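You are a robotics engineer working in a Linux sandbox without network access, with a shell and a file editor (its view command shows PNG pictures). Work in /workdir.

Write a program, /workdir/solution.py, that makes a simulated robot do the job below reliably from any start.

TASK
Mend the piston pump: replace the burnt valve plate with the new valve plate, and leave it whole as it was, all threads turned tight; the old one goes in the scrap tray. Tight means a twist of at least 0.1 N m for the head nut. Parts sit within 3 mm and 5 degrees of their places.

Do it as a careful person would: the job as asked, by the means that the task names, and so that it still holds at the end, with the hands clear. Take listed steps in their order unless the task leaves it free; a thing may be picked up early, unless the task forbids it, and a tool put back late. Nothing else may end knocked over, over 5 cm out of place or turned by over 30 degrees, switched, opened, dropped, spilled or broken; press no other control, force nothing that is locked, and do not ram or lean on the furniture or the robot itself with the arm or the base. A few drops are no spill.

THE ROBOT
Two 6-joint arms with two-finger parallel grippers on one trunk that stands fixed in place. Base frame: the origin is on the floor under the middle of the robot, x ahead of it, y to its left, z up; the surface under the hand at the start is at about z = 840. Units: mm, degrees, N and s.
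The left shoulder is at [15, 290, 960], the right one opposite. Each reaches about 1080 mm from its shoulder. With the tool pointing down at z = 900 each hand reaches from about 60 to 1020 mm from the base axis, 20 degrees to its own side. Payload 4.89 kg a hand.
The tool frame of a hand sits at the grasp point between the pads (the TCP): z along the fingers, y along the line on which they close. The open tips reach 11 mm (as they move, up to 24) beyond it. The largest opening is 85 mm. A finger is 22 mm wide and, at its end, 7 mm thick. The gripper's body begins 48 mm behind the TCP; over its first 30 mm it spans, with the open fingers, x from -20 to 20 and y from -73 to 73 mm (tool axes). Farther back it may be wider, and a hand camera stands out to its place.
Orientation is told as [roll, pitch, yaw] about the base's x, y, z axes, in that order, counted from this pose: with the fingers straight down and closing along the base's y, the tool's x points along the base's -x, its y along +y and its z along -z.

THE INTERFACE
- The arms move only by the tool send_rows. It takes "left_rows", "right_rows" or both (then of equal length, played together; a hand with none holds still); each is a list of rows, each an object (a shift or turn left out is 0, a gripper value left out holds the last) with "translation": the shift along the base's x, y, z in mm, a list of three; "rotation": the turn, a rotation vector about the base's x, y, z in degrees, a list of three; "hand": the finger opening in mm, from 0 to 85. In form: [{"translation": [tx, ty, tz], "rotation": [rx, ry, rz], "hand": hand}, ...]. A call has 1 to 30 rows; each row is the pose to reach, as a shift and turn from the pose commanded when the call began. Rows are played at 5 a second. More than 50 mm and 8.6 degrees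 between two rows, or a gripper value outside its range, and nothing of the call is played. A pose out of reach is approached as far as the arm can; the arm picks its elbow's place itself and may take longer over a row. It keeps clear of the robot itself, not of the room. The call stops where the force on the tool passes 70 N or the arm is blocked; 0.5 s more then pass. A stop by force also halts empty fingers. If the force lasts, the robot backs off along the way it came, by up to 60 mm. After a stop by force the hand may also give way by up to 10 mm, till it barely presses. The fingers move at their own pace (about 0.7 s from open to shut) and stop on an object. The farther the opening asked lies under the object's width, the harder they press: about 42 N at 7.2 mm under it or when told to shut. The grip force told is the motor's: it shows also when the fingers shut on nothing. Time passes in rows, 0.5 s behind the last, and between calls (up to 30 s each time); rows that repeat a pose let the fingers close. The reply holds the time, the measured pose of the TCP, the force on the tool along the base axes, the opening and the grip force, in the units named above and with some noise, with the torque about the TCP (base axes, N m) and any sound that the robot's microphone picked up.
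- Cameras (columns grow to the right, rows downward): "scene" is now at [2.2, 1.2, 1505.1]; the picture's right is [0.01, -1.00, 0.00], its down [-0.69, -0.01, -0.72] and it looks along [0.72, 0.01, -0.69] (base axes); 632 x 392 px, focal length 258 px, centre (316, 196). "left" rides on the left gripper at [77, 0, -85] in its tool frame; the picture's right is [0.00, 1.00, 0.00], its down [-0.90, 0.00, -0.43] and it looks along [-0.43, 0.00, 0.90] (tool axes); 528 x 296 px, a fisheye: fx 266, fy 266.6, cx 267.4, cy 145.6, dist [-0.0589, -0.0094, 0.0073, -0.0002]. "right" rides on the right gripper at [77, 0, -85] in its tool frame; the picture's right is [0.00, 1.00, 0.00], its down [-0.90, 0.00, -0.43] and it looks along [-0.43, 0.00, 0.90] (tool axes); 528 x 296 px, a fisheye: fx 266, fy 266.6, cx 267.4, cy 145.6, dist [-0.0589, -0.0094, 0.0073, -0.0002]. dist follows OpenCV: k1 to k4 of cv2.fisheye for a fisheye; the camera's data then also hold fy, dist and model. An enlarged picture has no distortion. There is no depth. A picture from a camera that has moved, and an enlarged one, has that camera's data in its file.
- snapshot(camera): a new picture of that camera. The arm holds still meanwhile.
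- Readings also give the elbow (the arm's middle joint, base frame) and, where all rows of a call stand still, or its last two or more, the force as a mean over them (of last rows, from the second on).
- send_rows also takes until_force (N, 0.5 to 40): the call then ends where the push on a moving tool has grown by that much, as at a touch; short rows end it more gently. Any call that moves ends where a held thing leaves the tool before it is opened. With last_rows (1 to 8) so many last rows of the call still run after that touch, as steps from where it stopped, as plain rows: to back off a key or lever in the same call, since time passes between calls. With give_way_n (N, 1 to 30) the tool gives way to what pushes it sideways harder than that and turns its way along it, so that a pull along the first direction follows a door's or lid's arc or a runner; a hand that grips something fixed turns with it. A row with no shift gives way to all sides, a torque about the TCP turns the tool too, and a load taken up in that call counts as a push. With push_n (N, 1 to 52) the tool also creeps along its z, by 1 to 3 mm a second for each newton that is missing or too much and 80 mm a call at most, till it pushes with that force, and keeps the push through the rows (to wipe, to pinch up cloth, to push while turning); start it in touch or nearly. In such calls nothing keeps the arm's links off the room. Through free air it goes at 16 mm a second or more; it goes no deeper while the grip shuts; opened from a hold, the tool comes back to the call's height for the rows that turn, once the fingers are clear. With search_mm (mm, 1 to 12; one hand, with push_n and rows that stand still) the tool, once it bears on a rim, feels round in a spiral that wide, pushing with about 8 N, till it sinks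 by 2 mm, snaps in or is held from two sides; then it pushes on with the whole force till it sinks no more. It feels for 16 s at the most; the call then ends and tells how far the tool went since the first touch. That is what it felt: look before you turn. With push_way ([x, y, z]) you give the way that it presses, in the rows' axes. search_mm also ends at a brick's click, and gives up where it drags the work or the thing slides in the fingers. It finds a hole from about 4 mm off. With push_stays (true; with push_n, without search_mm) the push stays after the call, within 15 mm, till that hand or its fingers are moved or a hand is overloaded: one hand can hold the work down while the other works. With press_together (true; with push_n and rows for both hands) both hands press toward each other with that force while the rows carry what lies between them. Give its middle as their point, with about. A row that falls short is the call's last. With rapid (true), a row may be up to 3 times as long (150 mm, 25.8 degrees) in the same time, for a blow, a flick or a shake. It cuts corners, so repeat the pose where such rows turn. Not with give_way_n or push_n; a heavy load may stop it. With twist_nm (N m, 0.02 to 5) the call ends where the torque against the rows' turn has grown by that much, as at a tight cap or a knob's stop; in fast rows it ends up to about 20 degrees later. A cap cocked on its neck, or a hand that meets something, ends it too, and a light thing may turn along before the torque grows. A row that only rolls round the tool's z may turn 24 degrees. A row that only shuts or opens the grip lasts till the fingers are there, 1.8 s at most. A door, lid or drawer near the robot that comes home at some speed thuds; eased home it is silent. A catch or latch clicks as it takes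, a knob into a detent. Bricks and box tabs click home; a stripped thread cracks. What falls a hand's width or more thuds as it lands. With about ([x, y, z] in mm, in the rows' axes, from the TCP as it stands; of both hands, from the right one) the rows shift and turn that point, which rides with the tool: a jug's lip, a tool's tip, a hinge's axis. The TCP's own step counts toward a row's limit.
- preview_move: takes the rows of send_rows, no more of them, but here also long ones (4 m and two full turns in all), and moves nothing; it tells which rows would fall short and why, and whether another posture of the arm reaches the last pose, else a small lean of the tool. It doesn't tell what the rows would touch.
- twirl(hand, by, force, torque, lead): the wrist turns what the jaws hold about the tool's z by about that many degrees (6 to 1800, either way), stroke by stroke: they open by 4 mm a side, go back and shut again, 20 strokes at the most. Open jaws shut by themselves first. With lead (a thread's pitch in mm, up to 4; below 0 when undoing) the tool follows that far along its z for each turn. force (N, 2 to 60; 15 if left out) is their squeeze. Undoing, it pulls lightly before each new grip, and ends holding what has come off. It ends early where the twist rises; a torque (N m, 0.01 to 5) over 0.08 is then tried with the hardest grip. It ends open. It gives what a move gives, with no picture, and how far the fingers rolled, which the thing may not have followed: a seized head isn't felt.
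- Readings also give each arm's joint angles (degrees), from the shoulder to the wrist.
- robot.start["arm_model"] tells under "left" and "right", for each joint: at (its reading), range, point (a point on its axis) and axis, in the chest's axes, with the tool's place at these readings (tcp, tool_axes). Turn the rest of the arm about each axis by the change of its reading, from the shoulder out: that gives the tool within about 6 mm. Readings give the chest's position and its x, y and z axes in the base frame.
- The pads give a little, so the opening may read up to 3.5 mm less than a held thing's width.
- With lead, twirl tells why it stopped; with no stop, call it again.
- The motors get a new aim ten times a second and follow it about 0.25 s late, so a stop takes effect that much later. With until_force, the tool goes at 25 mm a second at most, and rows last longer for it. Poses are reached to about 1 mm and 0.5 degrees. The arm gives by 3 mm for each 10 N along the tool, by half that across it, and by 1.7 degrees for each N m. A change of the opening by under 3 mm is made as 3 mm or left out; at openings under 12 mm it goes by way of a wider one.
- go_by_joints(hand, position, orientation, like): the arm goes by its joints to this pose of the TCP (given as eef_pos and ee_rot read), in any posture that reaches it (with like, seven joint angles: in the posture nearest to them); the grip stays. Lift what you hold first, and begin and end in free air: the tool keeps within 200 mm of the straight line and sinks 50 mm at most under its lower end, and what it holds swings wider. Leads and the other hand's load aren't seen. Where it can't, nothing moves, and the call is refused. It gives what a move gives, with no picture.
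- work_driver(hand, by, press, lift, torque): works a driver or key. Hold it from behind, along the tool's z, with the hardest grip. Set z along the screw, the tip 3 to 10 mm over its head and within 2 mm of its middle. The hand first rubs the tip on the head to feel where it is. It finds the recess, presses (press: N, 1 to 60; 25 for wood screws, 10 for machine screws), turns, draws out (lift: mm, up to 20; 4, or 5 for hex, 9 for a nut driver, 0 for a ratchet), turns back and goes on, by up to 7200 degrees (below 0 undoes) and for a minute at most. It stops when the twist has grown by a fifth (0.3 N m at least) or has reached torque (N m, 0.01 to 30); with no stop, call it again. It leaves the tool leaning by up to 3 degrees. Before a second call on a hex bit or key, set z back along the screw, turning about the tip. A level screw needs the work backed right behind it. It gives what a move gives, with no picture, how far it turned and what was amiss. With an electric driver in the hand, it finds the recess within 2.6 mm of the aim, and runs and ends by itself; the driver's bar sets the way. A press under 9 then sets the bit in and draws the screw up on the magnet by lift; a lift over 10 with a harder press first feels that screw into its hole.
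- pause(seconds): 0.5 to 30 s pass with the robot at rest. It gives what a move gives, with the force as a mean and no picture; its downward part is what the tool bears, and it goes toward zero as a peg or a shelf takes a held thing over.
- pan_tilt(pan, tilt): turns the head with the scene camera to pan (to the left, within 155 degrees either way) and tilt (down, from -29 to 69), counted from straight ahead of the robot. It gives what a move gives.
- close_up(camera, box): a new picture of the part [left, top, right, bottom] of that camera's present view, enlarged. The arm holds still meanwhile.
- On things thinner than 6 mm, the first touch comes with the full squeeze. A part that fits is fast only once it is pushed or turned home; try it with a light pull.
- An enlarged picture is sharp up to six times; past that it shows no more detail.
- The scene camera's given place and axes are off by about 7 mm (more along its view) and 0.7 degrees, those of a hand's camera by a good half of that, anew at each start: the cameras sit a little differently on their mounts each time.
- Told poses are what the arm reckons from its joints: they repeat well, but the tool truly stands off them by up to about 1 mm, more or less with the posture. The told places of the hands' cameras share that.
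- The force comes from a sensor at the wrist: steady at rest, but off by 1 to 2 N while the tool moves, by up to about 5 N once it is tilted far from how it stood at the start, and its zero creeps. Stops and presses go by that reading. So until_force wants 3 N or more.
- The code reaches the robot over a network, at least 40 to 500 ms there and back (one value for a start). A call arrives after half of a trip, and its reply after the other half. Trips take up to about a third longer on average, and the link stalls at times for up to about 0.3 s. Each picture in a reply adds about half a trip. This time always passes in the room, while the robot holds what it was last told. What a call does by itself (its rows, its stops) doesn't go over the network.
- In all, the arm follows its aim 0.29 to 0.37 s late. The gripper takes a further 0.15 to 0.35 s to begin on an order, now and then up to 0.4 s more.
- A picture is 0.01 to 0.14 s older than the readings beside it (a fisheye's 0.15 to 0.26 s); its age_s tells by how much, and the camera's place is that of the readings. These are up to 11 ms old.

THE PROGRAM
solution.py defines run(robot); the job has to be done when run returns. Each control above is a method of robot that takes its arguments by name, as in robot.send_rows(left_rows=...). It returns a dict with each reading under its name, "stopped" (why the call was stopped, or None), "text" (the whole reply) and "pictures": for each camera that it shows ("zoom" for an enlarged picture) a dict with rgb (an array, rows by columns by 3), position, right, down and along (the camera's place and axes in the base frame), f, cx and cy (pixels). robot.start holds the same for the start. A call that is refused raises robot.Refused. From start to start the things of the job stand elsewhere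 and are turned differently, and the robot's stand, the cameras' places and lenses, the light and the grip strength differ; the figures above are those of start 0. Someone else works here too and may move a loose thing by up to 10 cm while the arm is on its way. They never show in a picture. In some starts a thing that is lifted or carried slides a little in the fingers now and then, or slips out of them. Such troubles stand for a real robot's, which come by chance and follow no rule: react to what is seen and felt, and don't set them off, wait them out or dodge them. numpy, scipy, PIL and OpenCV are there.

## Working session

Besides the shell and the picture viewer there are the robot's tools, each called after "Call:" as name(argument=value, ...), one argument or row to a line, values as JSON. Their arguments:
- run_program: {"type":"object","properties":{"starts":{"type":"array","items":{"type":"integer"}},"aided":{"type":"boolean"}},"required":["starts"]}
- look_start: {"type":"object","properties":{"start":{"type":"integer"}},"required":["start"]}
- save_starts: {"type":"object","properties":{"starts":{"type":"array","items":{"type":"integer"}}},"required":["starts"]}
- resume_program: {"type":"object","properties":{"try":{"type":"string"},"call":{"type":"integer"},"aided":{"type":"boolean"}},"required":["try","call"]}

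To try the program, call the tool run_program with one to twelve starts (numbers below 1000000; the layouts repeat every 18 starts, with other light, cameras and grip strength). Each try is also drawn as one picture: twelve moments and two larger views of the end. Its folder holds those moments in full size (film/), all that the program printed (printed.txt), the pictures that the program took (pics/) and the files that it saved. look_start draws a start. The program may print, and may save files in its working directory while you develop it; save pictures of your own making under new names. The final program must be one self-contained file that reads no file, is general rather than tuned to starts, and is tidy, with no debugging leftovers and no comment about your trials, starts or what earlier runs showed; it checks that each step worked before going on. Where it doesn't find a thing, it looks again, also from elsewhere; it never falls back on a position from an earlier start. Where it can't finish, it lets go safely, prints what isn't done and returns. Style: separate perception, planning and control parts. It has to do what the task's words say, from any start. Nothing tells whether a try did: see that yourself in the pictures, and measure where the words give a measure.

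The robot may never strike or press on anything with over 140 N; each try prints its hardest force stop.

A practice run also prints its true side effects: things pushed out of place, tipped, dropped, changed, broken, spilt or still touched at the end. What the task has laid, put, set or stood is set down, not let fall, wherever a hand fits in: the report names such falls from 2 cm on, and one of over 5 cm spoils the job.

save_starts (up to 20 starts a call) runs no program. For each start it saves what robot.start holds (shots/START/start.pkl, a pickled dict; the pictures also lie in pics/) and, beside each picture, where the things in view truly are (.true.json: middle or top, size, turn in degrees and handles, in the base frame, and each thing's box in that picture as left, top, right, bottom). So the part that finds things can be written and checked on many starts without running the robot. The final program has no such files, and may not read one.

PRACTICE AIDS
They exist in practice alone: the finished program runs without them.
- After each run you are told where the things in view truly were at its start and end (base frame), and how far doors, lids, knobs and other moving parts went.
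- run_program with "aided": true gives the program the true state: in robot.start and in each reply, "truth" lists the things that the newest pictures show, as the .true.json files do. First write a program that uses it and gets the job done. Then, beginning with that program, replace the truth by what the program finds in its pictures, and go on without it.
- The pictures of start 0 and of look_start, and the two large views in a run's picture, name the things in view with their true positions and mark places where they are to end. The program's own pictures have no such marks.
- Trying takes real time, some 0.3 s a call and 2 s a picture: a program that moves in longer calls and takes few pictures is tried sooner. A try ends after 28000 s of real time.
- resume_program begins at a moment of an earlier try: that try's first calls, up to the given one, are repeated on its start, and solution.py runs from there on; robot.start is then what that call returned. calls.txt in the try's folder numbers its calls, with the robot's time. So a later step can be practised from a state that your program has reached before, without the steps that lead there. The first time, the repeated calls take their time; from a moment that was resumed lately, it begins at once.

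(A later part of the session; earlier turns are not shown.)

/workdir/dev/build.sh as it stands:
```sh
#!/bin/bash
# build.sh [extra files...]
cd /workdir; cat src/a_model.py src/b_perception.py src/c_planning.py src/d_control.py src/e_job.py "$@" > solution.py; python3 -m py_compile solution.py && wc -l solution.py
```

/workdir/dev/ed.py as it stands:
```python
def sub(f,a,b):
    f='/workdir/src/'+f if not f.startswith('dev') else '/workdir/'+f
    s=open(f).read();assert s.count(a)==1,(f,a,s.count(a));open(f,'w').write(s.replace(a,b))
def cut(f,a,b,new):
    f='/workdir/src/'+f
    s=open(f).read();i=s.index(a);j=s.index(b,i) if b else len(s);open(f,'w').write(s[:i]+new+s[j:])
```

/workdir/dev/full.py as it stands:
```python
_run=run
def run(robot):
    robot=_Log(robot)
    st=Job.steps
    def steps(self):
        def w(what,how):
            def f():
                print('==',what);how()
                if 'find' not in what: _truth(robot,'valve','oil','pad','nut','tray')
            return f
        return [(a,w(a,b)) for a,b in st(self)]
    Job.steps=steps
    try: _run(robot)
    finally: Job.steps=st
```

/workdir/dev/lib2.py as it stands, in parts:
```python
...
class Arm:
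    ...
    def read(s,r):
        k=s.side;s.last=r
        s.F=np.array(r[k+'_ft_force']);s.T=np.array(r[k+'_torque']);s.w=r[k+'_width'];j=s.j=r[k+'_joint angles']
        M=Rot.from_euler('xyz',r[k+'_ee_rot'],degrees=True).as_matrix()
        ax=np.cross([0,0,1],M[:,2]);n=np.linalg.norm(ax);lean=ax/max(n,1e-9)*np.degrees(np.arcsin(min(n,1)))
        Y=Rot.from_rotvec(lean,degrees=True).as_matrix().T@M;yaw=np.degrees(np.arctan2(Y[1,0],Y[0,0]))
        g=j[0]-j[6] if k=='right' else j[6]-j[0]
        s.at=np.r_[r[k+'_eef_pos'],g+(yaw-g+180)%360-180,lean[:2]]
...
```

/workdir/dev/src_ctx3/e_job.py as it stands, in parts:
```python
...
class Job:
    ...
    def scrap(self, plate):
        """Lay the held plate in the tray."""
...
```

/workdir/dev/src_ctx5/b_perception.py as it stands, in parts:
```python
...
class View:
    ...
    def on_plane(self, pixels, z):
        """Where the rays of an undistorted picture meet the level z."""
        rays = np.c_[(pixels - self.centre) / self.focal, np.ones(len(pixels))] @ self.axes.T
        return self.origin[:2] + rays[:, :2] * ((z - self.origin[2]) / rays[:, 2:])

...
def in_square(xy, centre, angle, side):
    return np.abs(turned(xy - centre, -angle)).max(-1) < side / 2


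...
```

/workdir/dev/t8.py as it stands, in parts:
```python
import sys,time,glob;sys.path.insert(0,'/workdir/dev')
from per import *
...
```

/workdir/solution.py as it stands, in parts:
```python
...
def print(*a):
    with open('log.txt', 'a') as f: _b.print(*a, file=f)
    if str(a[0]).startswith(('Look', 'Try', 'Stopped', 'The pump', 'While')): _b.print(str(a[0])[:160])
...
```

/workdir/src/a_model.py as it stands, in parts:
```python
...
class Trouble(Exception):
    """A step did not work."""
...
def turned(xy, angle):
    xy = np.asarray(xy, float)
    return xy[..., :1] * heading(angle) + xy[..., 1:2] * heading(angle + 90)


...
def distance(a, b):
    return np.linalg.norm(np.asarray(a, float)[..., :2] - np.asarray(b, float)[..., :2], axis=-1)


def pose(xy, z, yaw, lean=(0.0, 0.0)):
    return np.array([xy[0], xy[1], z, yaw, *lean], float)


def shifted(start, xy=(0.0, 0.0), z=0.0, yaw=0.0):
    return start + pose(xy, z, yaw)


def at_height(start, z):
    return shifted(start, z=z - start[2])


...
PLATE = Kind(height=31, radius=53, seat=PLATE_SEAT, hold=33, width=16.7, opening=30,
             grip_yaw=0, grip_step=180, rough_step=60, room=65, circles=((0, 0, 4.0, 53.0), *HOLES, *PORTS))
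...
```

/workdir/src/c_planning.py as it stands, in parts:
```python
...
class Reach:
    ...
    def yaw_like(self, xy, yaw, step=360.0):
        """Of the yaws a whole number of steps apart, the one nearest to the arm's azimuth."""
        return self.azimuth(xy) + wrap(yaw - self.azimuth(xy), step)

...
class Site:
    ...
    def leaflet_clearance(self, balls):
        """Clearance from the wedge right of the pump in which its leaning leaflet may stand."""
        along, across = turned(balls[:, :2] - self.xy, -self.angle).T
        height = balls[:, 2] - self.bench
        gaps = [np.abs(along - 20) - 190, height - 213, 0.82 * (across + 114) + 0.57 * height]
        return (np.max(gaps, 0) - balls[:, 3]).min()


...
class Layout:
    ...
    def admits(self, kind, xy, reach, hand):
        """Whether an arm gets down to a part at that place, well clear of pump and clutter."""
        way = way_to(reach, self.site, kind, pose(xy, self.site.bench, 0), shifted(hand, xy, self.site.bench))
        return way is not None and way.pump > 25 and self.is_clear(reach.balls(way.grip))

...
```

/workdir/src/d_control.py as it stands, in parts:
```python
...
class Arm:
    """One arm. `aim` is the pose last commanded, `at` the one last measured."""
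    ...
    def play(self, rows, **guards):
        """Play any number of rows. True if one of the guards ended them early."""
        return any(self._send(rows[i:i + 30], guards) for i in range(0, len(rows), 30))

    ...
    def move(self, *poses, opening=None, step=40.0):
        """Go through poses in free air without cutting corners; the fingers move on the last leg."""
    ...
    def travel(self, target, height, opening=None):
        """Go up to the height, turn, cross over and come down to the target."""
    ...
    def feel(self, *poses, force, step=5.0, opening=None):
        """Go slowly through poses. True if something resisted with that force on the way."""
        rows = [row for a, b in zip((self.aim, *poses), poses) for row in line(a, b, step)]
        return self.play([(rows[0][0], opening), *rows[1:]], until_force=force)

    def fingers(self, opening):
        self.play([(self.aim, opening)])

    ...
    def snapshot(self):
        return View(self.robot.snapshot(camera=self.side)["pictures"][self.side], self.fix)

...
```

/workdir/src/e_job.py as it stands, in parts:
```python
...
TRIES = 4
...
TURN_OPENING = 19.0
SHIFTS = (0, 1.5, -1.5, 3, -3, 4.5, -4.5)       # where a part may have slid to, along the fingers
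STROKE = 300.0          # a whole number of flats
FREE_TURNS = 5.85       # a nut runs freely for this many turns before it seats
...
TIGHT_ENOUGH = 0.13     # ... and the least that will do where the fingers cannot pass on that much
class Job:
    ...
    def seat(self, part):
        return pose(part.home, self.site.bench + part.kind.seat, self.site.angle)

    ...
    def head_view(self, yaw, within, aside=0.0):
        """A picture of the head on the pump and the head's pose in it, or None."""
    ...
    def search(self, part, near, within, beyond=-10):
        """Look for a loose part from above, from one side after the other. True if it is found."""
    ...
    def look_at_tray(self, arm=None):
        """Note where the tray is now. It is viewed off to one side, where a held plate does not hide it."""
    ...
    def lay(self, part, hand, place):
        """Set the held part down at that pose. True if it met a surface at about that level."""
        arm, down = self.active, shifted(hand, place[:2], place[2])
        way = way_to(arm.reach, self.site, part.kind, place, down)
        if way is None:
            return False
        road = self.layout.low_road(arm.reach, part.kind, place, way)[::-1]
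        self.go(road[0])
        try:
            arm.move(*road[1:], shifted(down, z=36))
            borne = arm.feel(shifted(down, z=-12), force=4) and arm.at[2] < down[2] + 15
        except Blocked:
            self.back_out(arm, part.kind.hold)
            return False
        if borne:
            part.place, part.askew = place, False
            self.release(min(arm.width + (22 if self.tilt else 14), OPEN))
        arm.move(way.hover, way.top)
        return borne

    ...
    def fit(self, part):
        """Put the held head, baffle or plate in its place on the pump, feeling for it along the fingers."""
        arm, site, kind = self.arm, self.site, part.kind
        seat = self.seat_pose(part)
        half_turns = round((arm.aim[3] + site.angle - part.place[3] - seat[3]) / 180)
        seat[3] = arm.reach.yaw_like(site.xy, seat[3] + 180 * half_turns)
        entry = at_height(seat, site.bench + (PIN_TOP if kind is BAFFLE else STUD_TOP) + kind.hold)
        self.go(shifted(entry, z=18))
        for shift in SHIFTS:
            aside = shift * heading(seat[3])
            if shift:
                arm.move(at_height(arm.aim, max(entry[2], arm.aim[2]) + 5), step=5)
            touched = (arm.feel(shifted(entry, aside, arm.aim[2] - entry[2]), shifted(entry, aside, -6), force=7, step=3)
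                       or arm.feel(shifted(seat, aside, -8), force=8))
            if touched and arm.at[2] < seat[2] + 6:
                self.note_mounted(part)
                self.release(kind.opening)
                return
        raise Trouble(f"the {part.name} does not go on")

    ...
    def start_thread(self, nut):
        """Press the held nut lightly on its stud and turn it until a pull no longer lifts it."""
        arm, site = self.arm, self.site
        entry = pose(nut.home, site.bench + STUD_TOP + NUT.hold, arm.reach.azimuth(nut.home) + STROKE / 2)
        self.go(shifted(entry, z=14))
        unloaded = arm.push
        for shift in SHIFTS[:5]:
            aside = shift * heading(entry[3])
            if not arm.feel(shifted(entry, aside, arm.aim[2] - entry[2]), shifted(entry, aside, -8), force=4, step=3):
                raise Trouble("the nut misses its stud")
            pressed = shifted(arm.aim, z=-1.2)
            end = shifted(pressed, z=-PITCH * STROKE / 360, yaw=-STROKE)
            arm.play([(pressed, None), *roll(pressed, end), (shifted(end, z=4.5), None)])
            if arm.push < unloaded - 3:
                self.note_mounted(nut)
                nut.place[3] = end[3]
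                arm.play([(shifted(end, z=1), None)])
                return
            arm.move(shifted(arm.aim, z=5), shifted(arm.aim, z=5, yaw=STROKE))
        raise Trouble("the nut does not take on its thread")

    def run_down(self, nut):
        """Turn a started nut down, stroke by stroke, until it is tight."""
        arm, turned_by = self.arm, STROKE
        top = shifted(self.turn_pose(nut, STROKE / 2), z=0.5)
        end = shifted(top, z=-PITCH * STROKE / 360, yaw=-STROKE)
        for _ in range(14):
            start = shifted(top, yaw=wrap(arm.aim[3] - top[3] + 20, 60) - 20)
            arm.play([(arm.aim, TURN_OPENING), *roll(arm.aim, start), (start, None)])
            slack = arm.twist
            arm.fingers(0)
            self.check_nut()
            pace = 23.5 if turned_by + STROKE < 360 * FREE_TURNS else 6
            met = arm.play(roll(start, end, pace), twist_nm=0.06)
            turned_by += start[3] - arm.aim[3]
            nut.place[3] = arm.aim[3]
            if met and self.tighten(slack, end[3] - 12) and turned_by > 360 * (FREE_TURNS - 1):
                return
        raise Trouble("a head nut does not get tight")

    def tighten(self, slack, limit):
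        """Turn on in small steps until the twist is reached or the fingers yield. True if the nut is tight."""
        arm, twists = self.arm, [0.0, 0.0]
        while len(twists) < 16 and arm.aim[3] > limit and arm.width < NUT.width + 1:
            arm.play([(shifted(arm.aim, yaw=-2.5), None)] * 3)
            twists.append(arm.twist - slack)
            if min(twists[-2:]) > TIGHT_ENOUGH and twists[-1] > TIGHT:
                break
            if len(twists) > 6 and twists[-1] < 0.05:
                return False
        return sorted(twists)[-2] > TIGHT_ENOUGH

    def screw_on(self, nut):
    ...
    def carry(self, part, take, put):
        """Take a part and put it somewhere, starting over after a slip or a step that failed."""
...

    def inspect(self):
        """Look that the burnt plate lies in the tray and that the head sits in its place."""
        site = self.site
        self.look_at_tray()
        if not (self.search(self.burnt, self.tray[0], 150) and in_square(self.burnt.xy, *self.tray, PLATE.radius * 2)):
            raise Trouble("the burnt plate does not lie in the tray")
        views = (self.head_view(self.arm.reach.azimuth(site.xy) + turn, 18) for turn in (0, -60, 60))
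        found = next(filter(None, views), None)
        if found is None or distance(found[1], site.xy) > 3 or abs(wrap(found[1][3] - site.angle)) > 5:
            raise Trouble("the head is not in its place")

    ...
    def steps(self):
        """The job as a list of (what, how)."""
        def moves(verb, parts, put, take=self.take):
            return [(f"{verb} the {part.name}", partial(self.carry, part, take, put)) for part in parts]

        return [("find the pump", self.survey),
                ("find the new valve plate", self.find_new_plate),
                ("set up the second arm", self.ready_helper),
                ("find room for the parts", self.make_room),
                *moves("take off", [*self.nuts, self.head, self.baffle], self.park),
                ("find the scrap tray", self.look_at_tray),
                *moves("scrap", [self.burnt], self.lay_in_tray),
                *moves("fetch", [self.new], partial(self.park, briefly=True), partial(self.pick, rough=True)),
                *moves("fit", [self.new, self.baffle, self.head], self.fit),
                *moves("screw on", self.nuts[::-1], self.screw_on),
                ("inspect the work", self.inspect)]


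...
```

```bash
cd /workdir; grep -v "^      T" runs/040_start15/log.txt | grep -B12 -A12 "snapshot<search<pick" | cut -c1-170; grep "fingers<clasp" runs/040_start15/log.txt | cut -c1-150
```

```text
130 512.3 l feel<reach_down<pick 15 [906.9, -70.1, 874.9] [0.1, -22.6, -43.6] F [0.7, -0.4, 0.9] Tz 0.01 w 50.4 0   real 510
131 514.6 l fingers<clasp<pick 1 [906.8, -70.1, 874.8] [0.1, -22.6, -43.6] F [0.9, -0.3, 1.1] Tz -0.01 w 0.0 20   real 512
132 516.3 l fingers<clasp<pick 1 [906.8, -70.1, 874.8] [0.1, -22.6, -43.6] F [0.7, -0.2, 1.2] Tz 0.0 w 30.1 0   real 513
133 517.6 l move<pick<carry 2 [906.8, -65.5, 942.5] [0.1, -22.6, -43.6] F [0.8, -1.0, 0.7] Tz 0.01 w 30.1 0   real 514
134 519.3 l move<pick<carry 4 [865.2, -48.7, 1077.0] [-0.2, -22.5, -43.8] F [1.1, -0.5, 0.7] Tz -0.04 w 30.1 0   real 515
135 521.5 l move<travel<go 1 [864.8, -53.5, 1077.3] [-0.2, -22.6, -43.6] F [0.9, -0.7, 0.5] Tz -0.01 w 85.1 0   real 516
136 523.2 l move<pick<carry 4 [906.6, -70.6, 944.1] [0.1, -22.6, -43.8] F [1.1, -0.4, 0.7] Tz -0.02 w 85.1 0   real 517
137 close_up close_up<measure<pick {'camera': 'left', 'box': [160, 0, 376, 216]} real 518
    measure_disc [[913.66, -76.61, 840.6, 316.24, 0.0, 0.0], 14] -> None 0.0s
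138 525.2 l move<pick<carry 4 [865.4, -53.0, 1076.7] [0.1, -22.7, -43.7] F [0.9, -0.5, 0.7] Tz -0.02 w 85.1 0   real 519
139 530.5 l move<travel<rest 22 [360.0, 479.3, 1289.5] [-0.1, 0.2, 37.0] F [0.8, -0.1, 0.7] Tz 0.0 w 85.1 0   real 522
140 536.0 r move<travel<go 22 [831.5, -96.4, 1077.4] [0.0, 0.0, 13.6] F [0.5, 0.0, 0.9] Tz 0.01 w 85.1 0   real 525
141 snapshot snapshot<search<pick {'camera': 'right'} real 525
142 close_up close_up<measure<search {'camera': 'right', 'box': [170, 78, 283, 191]} real 527
    measure_disc [[894.16, -135.11, 840.6, 0.0, 0.0, 0.0], 14] -> [895.12, -134.32, 840.08, 315.32, -0.03, 0.76] 0.1s
    measure_fallen [[894.16, -135.11, 840.6, 0.0, 0.0, 0.0], 14] -> [895.12, -134.32, 840.08, 315.32, -0.03, 0.76] 0.6s
143 541.0 r move<travel<go 10 [865.3, -142.1, 1076.2] [0.0, -5.0, 75.3] F [0.9, 0.4, 0.4] Tz 0.0 w 85.1 0   real 530
144 542.7 r move<pick<carry 4 [895.1, -136.5, 943.0] [0.0, -5.0, 75.3] F [0.1, -0.2, 0.5] Tz 0.0 w 85.1 0   real 531
145 close_up close_up<measure<pick {'camera': 'right', 'box': [163, 22, 368, 227]} real 532
    measure_disc [[895.12, -134.32, 840.6, 315.32, 0.0, 0.0], 14] -> [897.14, -134.2, 840.6, 675.3, 0.0, 0.0] 0.1s
146 546.9 r feel<reach_down<pick 15 [896.5, -136.2, 874.8] [-0.1, -5.0, 75.3] F [0.8, 0.3, 1.0] Tz 0.02 w 50.0 0   real 534
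147 548.8 r fingers<clasp<pick 1 [896.3, -136.2, 874.7] [0.0, -5.0, 75.3] F [0.1, 0.8, 0.6] Tz 0.03 w 16.7 26   real 536
148 550.3 r move<lift<pick 3 [896.2, -136.0, 899.0] [-0.1, -5.0, 75.3] F [0.7, 0.0, -2.8] Tz -0.02 w 16.7 26   real 537
149 552.9 r move<lift<pick 8 [864.9, -141.5, 1076.0] [0.0, -5.0, 75.3] F [0.8, 0.1, -2.7] Tz -0.01 w 16.7 26   real 540
150 556.0 r move<travel<go 9 [566.4, -268.3, 1076.4] [0.0, -5.0, 30.3] F [1.0, 0.0, -2.3] Tz 0.01 w 16.7 26   real 543
31 70.1 r fingers<clasp<undo 1 [759.1, -73.0, 1041.8] [-0.1, -0.1, -120.3] F [-0.3, 0.2, -0.3] Tz 0.02 w 12.8 26   real 68
48 158.0 r fingers<clasp<undo 1 [696.9, -134.6, 1041.9] [0.0, 0.2, -120.1] F [-0.8, 0.0, 0.1] Tz 0.02 w 12.8 26   real 161
65 246.3 r fingers<clasp<undo 1 [691.6, -72.5, 1041.5] [-0.1, -0.1, -120.3] F [-0.4, 0.7, 0.8] Tz 0.04 w 12.8 26   real 253
82 334.2 r fingers<clasp<undo 1 [753.7, -134.3, 1042.0] [0.0, -0.2, -120.2] F [-1.5, 0.6, 1.7] Tz 0.03 w 12.8 26   real 343
99 422.3 r fingers<clasp<lift_off 1 [725.1, -100.7, 1031.5] [-0.1, 0.2, 89.9] F [-0.3, 0.1, 1.2] Tz 0.08 w 25.9 27   real 437
108 449.7 r fingers<clasp<lift_off 1 [725.7, -101.2, 1009.7] [0.0, -0.1, -0.3] F [0.5, 0.0, 1.3] Tz 0.04 w 41.9 26   real 460
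119 478.6 r fingers<clasp<lift_off 1 [725.2, -100.8, 999.5] [0.0, 0.1, -0.5] F [0.1, -0.5, 0.9] Tz 0.01 w 17.3 26   real 484
131 514.6 l fingers<clasp<pick 1 [906.8, -70.1, 874.8] [0.1, -22.6, -43.6] F [0.9, -0.3, 1.1] Tz -0.01 w 0.0 20   real 512
132 516.3 l fingers<clasp<pick 1 [906.8, -70.1, 874.8] [0.1, -22.6, -43.6] F [0.7, -0.2, 1.2] Tz 0.0 w 30.1 0   real 513
147 548.8 r fingers<clasp<pick 1 [896.3, -136.2, 874.7] [0.0, -5.0, 75.3] F [0.1, 0.8, 0.6] Tz 0.03 w 16.7 26   real 536
159 577.6 r fingers<clasp<pick 1 [541.2, -295.6, 871.3] [0.0, 0.0, -89.9] F [-0.3, 0.2, 1.3] Tz 0.03 w 17.3 26   real 559
170 607.6 r fingers<clasp<pick 1 [575.5, -155.5, 864.5] [-0.2, 0.1, 15.3] F [0.7, 0.1, 1.2] Tz 0.0 w 41.6 26   real 583
181 634.0 r fingers<clasp<pick 1 [375.4, -281.5, 899.9] [-0.2, 0.3, 14.6] F [-1.4, -0.1, 3.4] Tz 0.0 w 25.9 26   real 606
192 665.3 r fingers<clasp<pick 1 [455.9, -451.9, 871.8] [0.0, 0.1, -45.3] F [0.7, 0.1, 0.5] Tz 0.01 w 12.8 25   real 633
238 794.2 r fingers<clasp<pick 1 [396.1, -395.2, 871.9] [-0.1, 0.1, -45.4] F [-0.1, 0.6, 0.7] Tz 0.01 w 12.8 25   real 779
287 927.2 r fingers<clasp<pick 1 [396.3, -481.4, 871.8] [0.0, 0.1, -45.5] F [-0.3, 0.1, 0.5] Tz 0.01 w 12.8 26   real 931
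325 1041.7 r fingers<clasp<pick 1 [350.4, -435.8, 871.6] [0.0, 0.1, -44.5] F [-0.2, -0.5, 1.2] Tz 0.04 w 12.8 26   real 1056
```

```bash
cd /workdir; python3 - <<'E'
import sys; sys.path.insert(0,'/workdir/dev')
from ed import *
sub('e_job.py','''SHIFTS = (0, 1.5, -1.5, 3, -3, 4.5, -4.5)       # where a part may have slid to, along the fingers
''','''SHIFTS = (0, 1.5, -1.5, 3, -3, 4.5, -4.5)       # how far a held part may have slid across the fingers ...
SAG = 18.0                                      # ... and toward their tips
''')
sub('e_job.py','''arm.at[2] < down[2] + 15''','''arm.at[2] < down[2] + SAG''')
sub('e_job.py','''if touched and arm.at[2] < seat[2] + 6:''','''if touched and arm.at[2] < min(seat[2] + SAG, entry[2] - 2.5):''')
sub('e_job.py','''in its place on the pump, feeling for it along the fingers."""''','''in its place on the pump, feeling for it to either side."""''')
cut('e_job.py','    def inspect(self):','        views = (self.head_view(self.arm.reach','''    def scrap(self):
        """Put the burnt plate in the tray, unless and until it is seen to lie there."""
        plate = self.burnt
        for _ in range(TRIES):
            self.look_at_tray()
            if not (plate.on_pump or self.search(plate, plate.xy, 115)):
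                raise Trouble(f"the {plate.name} not found")
            if in_square(plate.xy, *self.tray, TRAY_SIDE - 2 * PLATE.radius + 16):
                return
            self.carry(plate, self.take, self.lay_in_tray)
        raise Trouble(f"the {plate.name} does not lie in the tray")

    def inspect(self):
        """See that the burnt plate still lies in the tray and that the head sits in its place."""
        site = self.site
        self.scrap()
''')
sub('e_job.py','''                ("find the scrap tray", self.look_at_tray),
                *moves("scrap", [self.burnt], self.lay_in_tray),
''','''                ("scrap the burnt valve plate", self.scrap),
''')
E
cat dev/harness.py dev/cfg.py; dev/build.sh dev/log.py dev/full.py
```

```text
import pickle
_G=globals();_KEEP=('Job','Arm','Reach','Site','Layout','Chart','Part','View','PLATE','HEAD','BAFFLE','NUT','LYING_NUT','UPTURNED_NUT','NO_FIX')
def _enc(o,memo):
    for n in _KEEP:
        if o is _G[n]: return ('@',n)
    if type(o).__name__ in _KEEP:
        if id(o) in memo: return ('#',id(o))
        memo[id(o)]=1
        return ('$',id(o),type(o).__name__,{k:_enc(v,memo) for k,v in vars(o).items()})
    return [_enc(v,memo) for v in o] if isinstance(o,list) else o
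def _dec(o,memo):
    if isinstance(o,tuple) and isinstance(o[0],str):
        if o[0]=='@': return _G[o[1]]
        if o[0]=='#': return memo[o[1]]
        x=memo[o[1]]=object.__new__(_G[o[2]]);x.__dict__.update({k:_dec(v,memo) for k,v in o[3].items()});return x
    return [_dec(v,memo) for v in o] if isinstance(o,list) else o
_W=[];DROPS={};FROM=None;UNTIL=99
def _load(robot,path):
    job=_dec(pickle.load(open(path,'rb')),{});job.robot=robot
    for a in job.arms: a.robot=robot;a._read(robot.start);a.aim=a.at.copy()
    return job
def _save(job,name):
    r=job.robot;job.robot=None
    for a in job.arms: a.robot=None
    pickle.dump(_enc(job,{}),open(name,'wb'))
    job.robot=r
    for a in job.arms: a.robot=r
def run(robot):
    robot=_Log(robot)
    if FROM:
        job=_load(robot,FROM[0]+'/state_%d.pkl'%FROM[1])
    else: job=Job(robot)
    todo=[]
    if not hasattr(Arm,'_send0'): Arm._send0=Arm._send
    def send(self,rows,guards):
        if job.held and todo:
            k=job.held.kind
            for i,(w,o) in enumerate(rows):
                _W[:]=[w]
                if todo[0](distance(w,job.site.xy),w[2]-job.site.bench-k.hold,job.held):
                    todo.pop(0);print('DROP at',np.round(w))
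                    rest=(rows[i+1:i+3]+[rows[-1]]*2)[:2]
                    Arm._send0(self,rows[:i]+[(w,min(85,self.width+25))]+[(x,None) for x,_ in rest],{})
                    job.held=None;self.robot.pause(seconds=0.5)
                    raise Lost('dev drop')
        return Arm._send0(self,rows,guards)
    Arm._send=send
    try:
        for i,(what,how) in enumerate(job.steps()):
            if FROM and i<FROM[1]: continue
            if i>UNTIL: break
            job.robot=None
            for a in job.arms: a.robot=None
            if i in (4,8,9,11,12,13,14,15,16,17): pickle.dump(_enc(job,{}),open('state_%d.pkl'%i,'wb'))
            job.robot=robot
            for a in job.arms: a.robot=robot
            print('==',i,what,'after call',robot.n);todo[:]=DROPS.get(i,[])
            how()
            if 'find' not in what: _truth(robot,what.split()[-1][:4].replace('head','pad'))
        print('DONE')
    except (Trouble,robot.Refused) as e: print('STOPPED',e)
    todo[:]=[]
    job.withdraw()
UNTIL=17
DROPS={8:[lambda d,h,p:d>90],
 9:[lambda d,h,p:h>200],
 11:[lambda d,h,p:d>90],
 13:[lambda d,h,p:d<15 and h>195],
 14:[lambda d,h,p:d<30 and h>195],
 16:[lambda d,h,p:distance(_W[0],p.home)<2 and h<198],
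}
FROM=('/workdir/runs/027_start3',8)
1573 solution.py
```

```bash
cd /workdir; python3 - <<'E'
import sys; sys.path.insert(0,'/workdir/dev')
from ed import *
sub('e_job.py','entry[2] - 2.5)','entry[2] - 4)')
sub('e_job.py','''            if met and self.tighten(slack, end[3] - 12) and turned_by > 360 * (FREE_TURNS - 1):
                return
''','''            twist = self.tighten(slack, end[3] - 12) if met else 0.0
            if twist > TIGHT_ENOUGH and turned_by > 360 * (FREE_TURNS - 1):
                print(f"A head nut is tight at {twist:.2f} N m.")
                return
''')
sub('e_job.py','''or the fingers yield. True if the nut is tight."""''','''or the fingers yield.

        Returns the twist that the nut has borne at least twice.
        """''')
sub('e_job.py','''            if len(twists) > 6 and twists[-1] < 0.05:
                return False
        return sorted(twists)[-2] > TIGHT_ENOUGH
''','''            if len(twists) > 6 and twists[-1] < 0.05:
                return 0.0
        return sorted(twists)[-2]
''')
E
dev/build.sh; awk 'length>120{print FNR": "length": "$0}' solution.py; python3 - <<'E'
import ast,re,collections
s=open('/workdir/solution.py').read();t=ast.parse(s)
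c=collections.Counter(re.findall(r'[A-Za-z_]\w*',s))
names=set()
for n in ast.walk(t):
    if isinstance(n,(ast.FunctionDef,ast.ClassDef)): names.add(n.name)
    if isinstance(n,ast.Name) and isinstance(n.ctx,ast.Store): names.add(n.id)
    if isinstance(n,ast.Attribute) and isinstance(n.ctx,ast.Store): names.add(n.attr)
    if isinstance(n,ast.alias): names.add(n.asname or n.name)
print([n for n in names if c[n]<2])
for f in ast.walk(t):
    if isinstance(f,ast.FunctionDef):
        st={n.id for n in ast.walk(f) if isinstance(n,ast.Name) and isinstance(n.ctx,ast.Store)}|{a.arg for a in f.args.args}
        ld={n.id for n in ast.walk(f) if isinstance(n,ast.Name) and isinstance(n.ctx,ast.Load)}
        if st-ld-{'_','self'}: print(f.name,st-ld)
import builtins
g=set(dir(builtins))|names|{a.arg for n in ast.walk(t) if isinstance(n,ast.arguments) for a in n.args+n.kwonlyargs+[x for x in (n.vararg,n.kwarg) if x]}
print({n.id for n in ast.walk(t) if isinstance(n,ast.Name)}-g)
E
grep -h "tighten" runs/040_start15/log.txt runs/040_start16/log.txt | sed -E 's/.*\] \[[^,]*, [^,]*, ([^]]*)\] F.*Tz (\S+) w (\S+).*/\1:\2:\3/' | tr '\n' ' '
```

```text
1523 solution.py
366: 121:     return [distance(view.on_plane(edges, z), (x, y)) - radius for (x, y, z, radius), edges in zip(kind.circles, pixels)]
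753: 121:             if site.leaflet_clearance(load) > 0 and self.admits(kind, place, *put) and self.admits(kind, farther, *take):
767: 123:     return [(np.r_[where[:4], turned(where[4:], where[3])], None) for where in np.linspace(start, end, int(count) + 1)[1:]]
1328: 121:             touched = (arm.feel(shifted(entry, aside, arm.aim[2] - entry[2]), shifted(entry, aside, -6), force=7, step=3)
['run']
{'lost', 'trouble'}
90.6:0.0:12.8 88.1:0.01:12.8 85.7:0.02:12.8 83.1:0.02:12.8 80.8:0.01:12.8 -138.7:0.09:13.1 -141.2:0.12:13.1 -143.5:0.17:13.1 -145.9:0.15:13.1 -148.3:0.17:13.1 -150.9:0.21:13.1 132.2:0.04:12.8 129.6:0.05:12.8 127.0:0.03:12.8 124.9:0.01:12.8 122.3:0.03:12.8 107.4:0.12:12.8 105.0:0.15:12.8 102.5:0.15:12.8 100.0:0.17:13.1 97.5:0.19:13.1 95.1:0.2:13.1 92.5:0.28:13.7 97.1:0.15:12.8 94.9:0.14:12.8 92.4:0.15:13.1 89.9:0.22:13.1 -103.5:0.01:12.8 -106.2:0.04:12.8 -108.4:0.02:12.8 -111.0:0.02:12.8 -113.6:0.0:12.8 40.5:0.12:13.1 38.1:0.14:13.1 35.6:0.16:13.1 33.1:0.18:13.1 30.7:0.18:13.1 28.3:0.25:13.7 102.2:0.07:12.7 99.8:0.08:12.7 97.3:0.12:13.2 95.0:0.13:13.2 92.6:0.17:13.2 107.1:0.12:12.7 104.6:0.15:12.7 102.2:0.17:12.7 99.7:0.17:13.2 97.1:0.2:13.2 97.8:0.1:12.7 95.4:0.14:12.7 93.1:0.16:12.7 90.5:0.17:13.2 88.3:0.17:13.2 85.9:0.21:13.2 134.2:0.01:12.7 131.6:0.0:12.7 129.4:0.02:12.7 126.8:0.01:12.7 124.1:0.0:12.7 101.5:0.11:12.7 99.0:0.15:12.7 96.5:0.14:13.2 94.3:0.17:13.2 91.8:0.18:13.2 89.2:0.2:13.2 
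```

```bash
cd /workdir; python3 - <<'E'
import sys; sys.path.insert(0,'/workdir/dev')
from ed import *
sub('b_perception.py','''    return [distance(view.on_plane(edges, z), (x, y)) - radius for (x, y, z, radius), edges in zip(kind.circles, pixels)]''','''    return [distance(view.on_plane(edges, z), (x, y)) - radius
            for (x, y, z, radius), edges in zip(kind.circles, pixels)]''')
sub('c_planning.py','''            if site.leaflet_clearance(load) > 0 and self.admits(kind, place, *put) and self.admits(kind, farther, *take):''','''            if (site.leaflet_clearance(load) > 0
                    and self.admits(kind, place, *put) and self.admits(kind, farther, *take)):''')
sub('d_control.py','''    return [(np.r_[where[:4], turned(where[4:], where[3])], None) for where in np.linspace(start, end, int(count) + 1)[1:]]''','''    return [(np.r_[where[:4], turned(where[4:], where[3])], None)
            for where in np.linspace(start, end, int(count) + 1)[1:]]''')
sub('e_job.py','''            touched = (arm.feel(shifted(entry, aside, arm.aim[2] - entry[2]), shifted(entry, aside, -6), force=7, step=3)
''','''            above = at_height(shifted(entry, aside), arm.aim[2])
            touched = (arm.feel(above, shifted(entry, aside, -6), force=7, step=3)
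''')
sub('e_job.py','''            if not arm.feel(shifted(entry, aside, arm.aim[2] - entry[2]), shifted(entry, aside, -8), force=4, step=3):''','''            above = at_height(shifted(entry, aside), arm.aim[2])
            if not arm.feel(above, shifted(entry, aside, -8), force=4, step=3):''')
E
grep "release<screw_on" -B1 runs/040_start16/log.txt | cut -c1-140
cat > dev/chk.py <<'E'
def run(robot):
    arm = Arm(robot, 'right')
    nuts=[t for t in [((697,-134),88),((753,-134),34),((759,-72),93),((691,-72),99)]]
    for i,(xy,a) in enumerate(nuts):
        yaw=arm.reach.yaw_like(xy,a,60)
        g=pose(np.array(xy,float),1043,yaw)
        arm.travel(shifted(g,z=24),1080,19); arm.feel(g,force=6); t0=arm.twist; arm.fingers(0); out=[]
        sign = 1 if i%2 else -1
        for k in range(8):
            arm.play([(shifted(arm.aim,yaw=sign*1.5),None)]*3); out.append((round(arm.twist-t0,2),float(arm.width)))
        print(xy,'undo' if sign>0 else 'tighten',[float(o[0]) for o in out],out[-1][1])
        arm.fingers(19); arm.move(at_height(arm.aim,1080))
    robot.snapshot(camera='right')
E
dev/build.sh dev/chk.py
```

```text
210 736.6 r tighten<run_down<screw_on 3 [753.2, -133.9, 1043.0] [-0.2, -0.1, 92.6] F [0.7, -0.3, 0.4] Tz 0.17 w 13.2 29   real 741
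211 738.4 r release<screw_on<carry 3 [753.1, -133.8, 1064.9] [-0.2, -0.1, 92.1] F [0.7, -0.1, -0.2] Tz -0.02 w 19.2 0   real 743
--
249 850.6 r tighten<run_down<screw_on 3 [691.4, -71.8, 1042.8] [0.0, -0.2, 97.1] F [0.3, 0.3, 0.8] Tz 0.2 w 13.2 29   real 866
250 852.3 r release<screw_on<carry 3 [691.0, -71.8, 1064.8] [0.0, -0.2, 96.6] F [0.5, -0.1, -0.2] Tz -0.01 w 19.2 0   real 868
--
289 968.9 r tighten<run_down<screw_on 3 [696.5, -133.5, 1042.9] [-0.1, -0.1, 85.9] F [0.2, 0.6, 0.7] Tz 0.21 w 13.2 29   real 993
290 970.6 r release<screw_on<carry 3 [696.6, -133.5, 1065.1] [-0.1, -0.1, 85.3] F [0.0, 0.3, -0.5] Tz -0.02 w 19.7 0   real 996
--
337 1097.3 r tighten<run_down<screw_on 3 [758.7, -72.3, 1043.2] [0.1, 0.1, 89.2] F [-0.2, 0.7, -0.1] Tz 0.2 w 13.2 30   real 1133
338 1099.2 r release<screw_on<carry 3 [758.5, -72.3, 1064.6] [0.1, 0.1, 88.6] F [-1.0, 0.4, -0.9] Tz -0.01 w 19.7 0   real 1136
1541 solution.py
```

Call:
resume_program(
  try="040_start16",
  call=346,
)

```text
start 16: the program crashed; ended at 1116 s after 0 calls; force stops 0; side effects: none; picture: runs/041_start16/film.png
truly, at the start (base frame, mm): valve plate middle [923.0, -19.0, 857.0], turned -177.0 degrees; pad head middle [725.0, -100.0, 1000.0], turned 180.0 degrees; head nut middle [697.0, -134.0, 1015.0], turned 180.0 degrees; head nut middle [753.0, -134.0, 1015.0], turned 180.0 degrees; head nut middle [759.0, -72.0, 1015.0], turned 180.0 degrees; head nut middle [691.0, -72.0, 1015.0], turned 180.0 degrees; burnt valve plate middle [725.0, -100.0, 983.0], turned 180.0 degrees; scrap top [542.0, -25.0, 846.0], turned 180.0 degrees; scrap tray middle [542.0, -25.0, 856.0], turned 180.0 degrees; vice jaw middle [260.0, -90.0, 910.0], slid to 0.0 (shut 0.0, open 80.0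)
truly, at the end (base frame, mm): valve plate middle [726.0, -100.0, 983.0], turned 180.0 degrees; pad head middle [725.0, -100.0, 1000.0], turned 180.0 degrees; head nut middle [697.0, -134.0, 1015.0], turned 88.0 degrees; head nut middle [753.0, -134.0, 1015.0], turned 34.0 degrees; head nut middle [759.0, -72.0, 1015.0], turned 93.0 degrees; head nut middle [691.0, -72.0, 1015.0], turned 99.0 degrees; burnt valve plate middle [544.0, -26.0, 861.0], turned -165.0 degrees; scrap top [542.0, -25.0, 846.0], turned 180.0 degrees
truly, parts that move: vice jaw slides from 0 (shut) to 80 (open) mm: 0 at the start, 0 to 0 on the way, 0 at the end; left carton flap turns from 0 (shut) to 190 (open) degrees: 100 at the start, 100 to 100 on the way, 100 at the end; vice screw bar turns from 0 (shut) to 200 (open) degrees: 0 at the start, 0 to 0 on the way, 0 at the end
Traceback (most recent call last):
  File "solution.py", line 1530, in run
    arm = Arm(robot, 'right')
  File "solution.py", line 787, in __init__
    self._first_picture, self._first_pose = robot.start["pictures"][side], self.at
                                            ~~~~~~~~~~~~~~~~~~~~~~~^^^^^^
KeyError: 'right'
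```

```bash
cd /workdir; sed -i "s/^    arm = Arm(robot, 'right')/    robot.start['pictures'] = robot.snapshot(camera='right')['pictures']; arm = Arm(robot, 'right')/" dev/chk.py; dev/build.sh dev/chk.py
```

```text
1541 solution.py
```

Call:
resume_program(
  try="040_start16",
  call=346,
)

```text
start 16: the program ran to its end; ended at 1200 s after 54 calls; force stops 0; side effects: none; picture: runs/042_start16/film.png
truly, at the start (base frame, mm): valve plate middle [923.0, -19.0, 857.0], turned -177.0 degrees; pad head middle [725.0, -100.0, 1000.0], turned 180.0 degrees; head nut middle [697.0, -134.0, 1015.0], turned 180.0 degrees; head nut middle [753.0, -134.0, 1015.0], turned 180.0 degrees; head nut middle [759.0, -72.0, 1015.0], turned 180.0 degrees; head nut middle [691.0, -72.0, 1015.0], turned 180.0 degrees; burnt valve plate middle [725.0, -100.0, 983.0], turned 180.0 degrees; scrap top [542.0, -25.0, 846.0], turned 180.0 degrees; scrap tray middle [542.0, -25.0, 856.0], turned 180.0 degrees; vice jaw middle [260.0, -90.0, 910.0], slid to 0.0 (shut 0.0, open 80.0)
truly, at the end (base frame, mm): valve plate middle [726.0, -100.0, 983.0], turned 180.0 degrees; pad head middle [725.0, -100.0, 1000.0], turned 180.0 degrees; head nut middle [697.0, -134.0, 1015.0], turned 87.0 degrees; head nut middle [753.0, -134.0, 1015.0], turned 45.0 degrees; head nut middle [759.0, -72.0, 1015.0], turned 91.0 degrees; head nut middle [691.0, -72.0, 1015.0], turned 110.0 degrees; burnt valve plate middle [544.0, -26.0, 861.0], turned -165.0 degrees; scrap top [542.0, -25.0, 846.0], turned 180.0 degrees; scrap tray middle [542.0, -25.0, 856.0], turned 180.0 degrees; piston pump leaflet middle [827.0, -315.0, 947.0], turned -174.0 degrees
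truly, parts that move: vice jaw slides from 0 (shut) to 80 (open) mm: 0 at the start, 0 to 0 on the way, 0 at the end; spare ring pliers grip turns from 0 (shut) to 9 (open) degrees: -0 at the start, -0 to -0 on the way, -0 at the end
(697, -134) tighten [0.12, 0.17, 0.24, 0.25, 0.2, 0.18, 0.19, 0.18] 14.0
(753, -134) undo [-0.09, -0.06, -0.04, -0.03, -0.01, 0.0, 0.01, -0.02] 12.7
(759, -72) tighten [0.1, 0.14, 0.25, 0.25, 0.25, 0.28, 0.27, 0.21] 14.0
(691, -72) undo [-0.1, -0.08, -0.08, -0.07, -0.04, -0.02, -0.02, -0.01] 13.2
```

```bash
cd /workdir; cp dev/chk.py dev/chk0.py; sed -i "s/yaw=arm.reach.yaw_like(xy,a,60)/yaw=arm.reach.yaw_like(xy,0,60)/; s/for k in range(8)/for k in range(10)/" dev/chk0.py; dev/build.sh dev/chk0.py
```

```text
1541 solution.py
```

Call:
resume_program(
  try="040_start16",
  call=2,
)

```text
start 16: the program ran to its end; ended at 101 s after 62 calls; force stops 0; side effects: none; picture: runs/043_start16/film.png
truly, at the start (base frame, mm): valve plate middle [923.0, -19.0, 857.0], turned -177.0 degrees; pad head middle [725.0, -100.0, 1000.0], turned 180.0 degrees; head nut middle [697.0, -134.0, 1015.0], turned 180.0 degrees; head nut middle [753.0, -134.0, 1015.0], turned 180.0 degrees; head nut middle [759.0, -72.0, 1015.0], turned 180.0 degrees; head nut middle [691.0, -72.0, 1015.0], turned 180.0 degrees; burnt valve plate middle [725.0, -100.0, 983.0], turned 180.0 degrees; scrap top [542.0, -25.0, 846.0], turned 180.0 degrees; scrap tray middle [542.0, -25.0, 856.0], turned 180.0 degrees; vice jaw middle [260.0, -90.0, 910.0], slid to 0.0 (shut 0.0, open 80.0)
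truly, at the end (base frame, mm): valve plate middle [923.0, -19.0, 857.0], turned -177.0 degrees; pad head middle [725.0, -100.0, 1000.0], turned 180.0 degrees; head nut middle [697.0, -134.0, 1015.0], turned 173.0 degrees; head nut middle [753.0, -134.0, 1015.0], turned -165.0 degrees; head nut middle [759.0, -72.0, 1015.0], turned 174.0 degrees; head nut middle [691.0, -72.0, 1015.0], turned -165.0 degrees; burnt valve plate middle [725.0, -100.0, 983.0], turned 180.0 degrees; scrap top [542.0, -25.0, 846.0], turned 180.0 degrees; scrap tray middle [542.0, -25.0, 856.0], turned 180.0 degrees; piston pump leaflet middle [827.0, -315.0, 947.0], turned -174.0 degrees
truly, parts that move: vice jaw slides from 0 (shut) to 80 (open) mm: 0 at the start, 0 to 0 on the way, 0 at the end; spare ring pliers grip turns from 0 (shut) to 9 (open) degrees: -0 at the start, -0 to -0 on the way, -0 at the end
(697, -134) tighten [0.18, 0.21, 0.19, 0.22, 0.22, 0.23, 0.24, 0.26, 0.22, 0.23] 14.0
(753, -134) undo [-0.09, -0.07, -0.07, -0.04, -0.02, -0.02, -0.02, -0.02, -0.03, -0.01] 12.7
(759, -72) tighten [0.19, 0.17, 0.21, 0.2, 0.21, 0.25, 0.24, 0.21, 0.2, 0.21] 14.0
(691, -72) undo [-0.06, -0.02, -0.03, -0.02, -0.01, -0.01, 0.0, 0.0, 0.01, 0.0] 12.7
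```

```bash
cd /workdir; dev/build.sh; md5sum solution.py; grep -n "truth\|pickle\|open(\|_Log" solution.py; tail -14 solution.py; ls runs | tail -3
```

```text
1528 solution.py
5df6e8a23a8f85b02c454a56d613e5c2  solution.py
                ("inspect the work", self.inspect)]


def run(robot):
    job = Job(robot)
    steps = job.steps()
    try:
        while steps:
            steps[0][1]()
            steps.pop(0)
        print("The pump is mended.")
    except (Trouble, robot.Refused) as trouble:
        print(f"Stopped: {trouble}. Not done: {'; '.join(what for what, _ in steps)}.")
    job.withdraw()
041_start16
042_start16
043_start16
```

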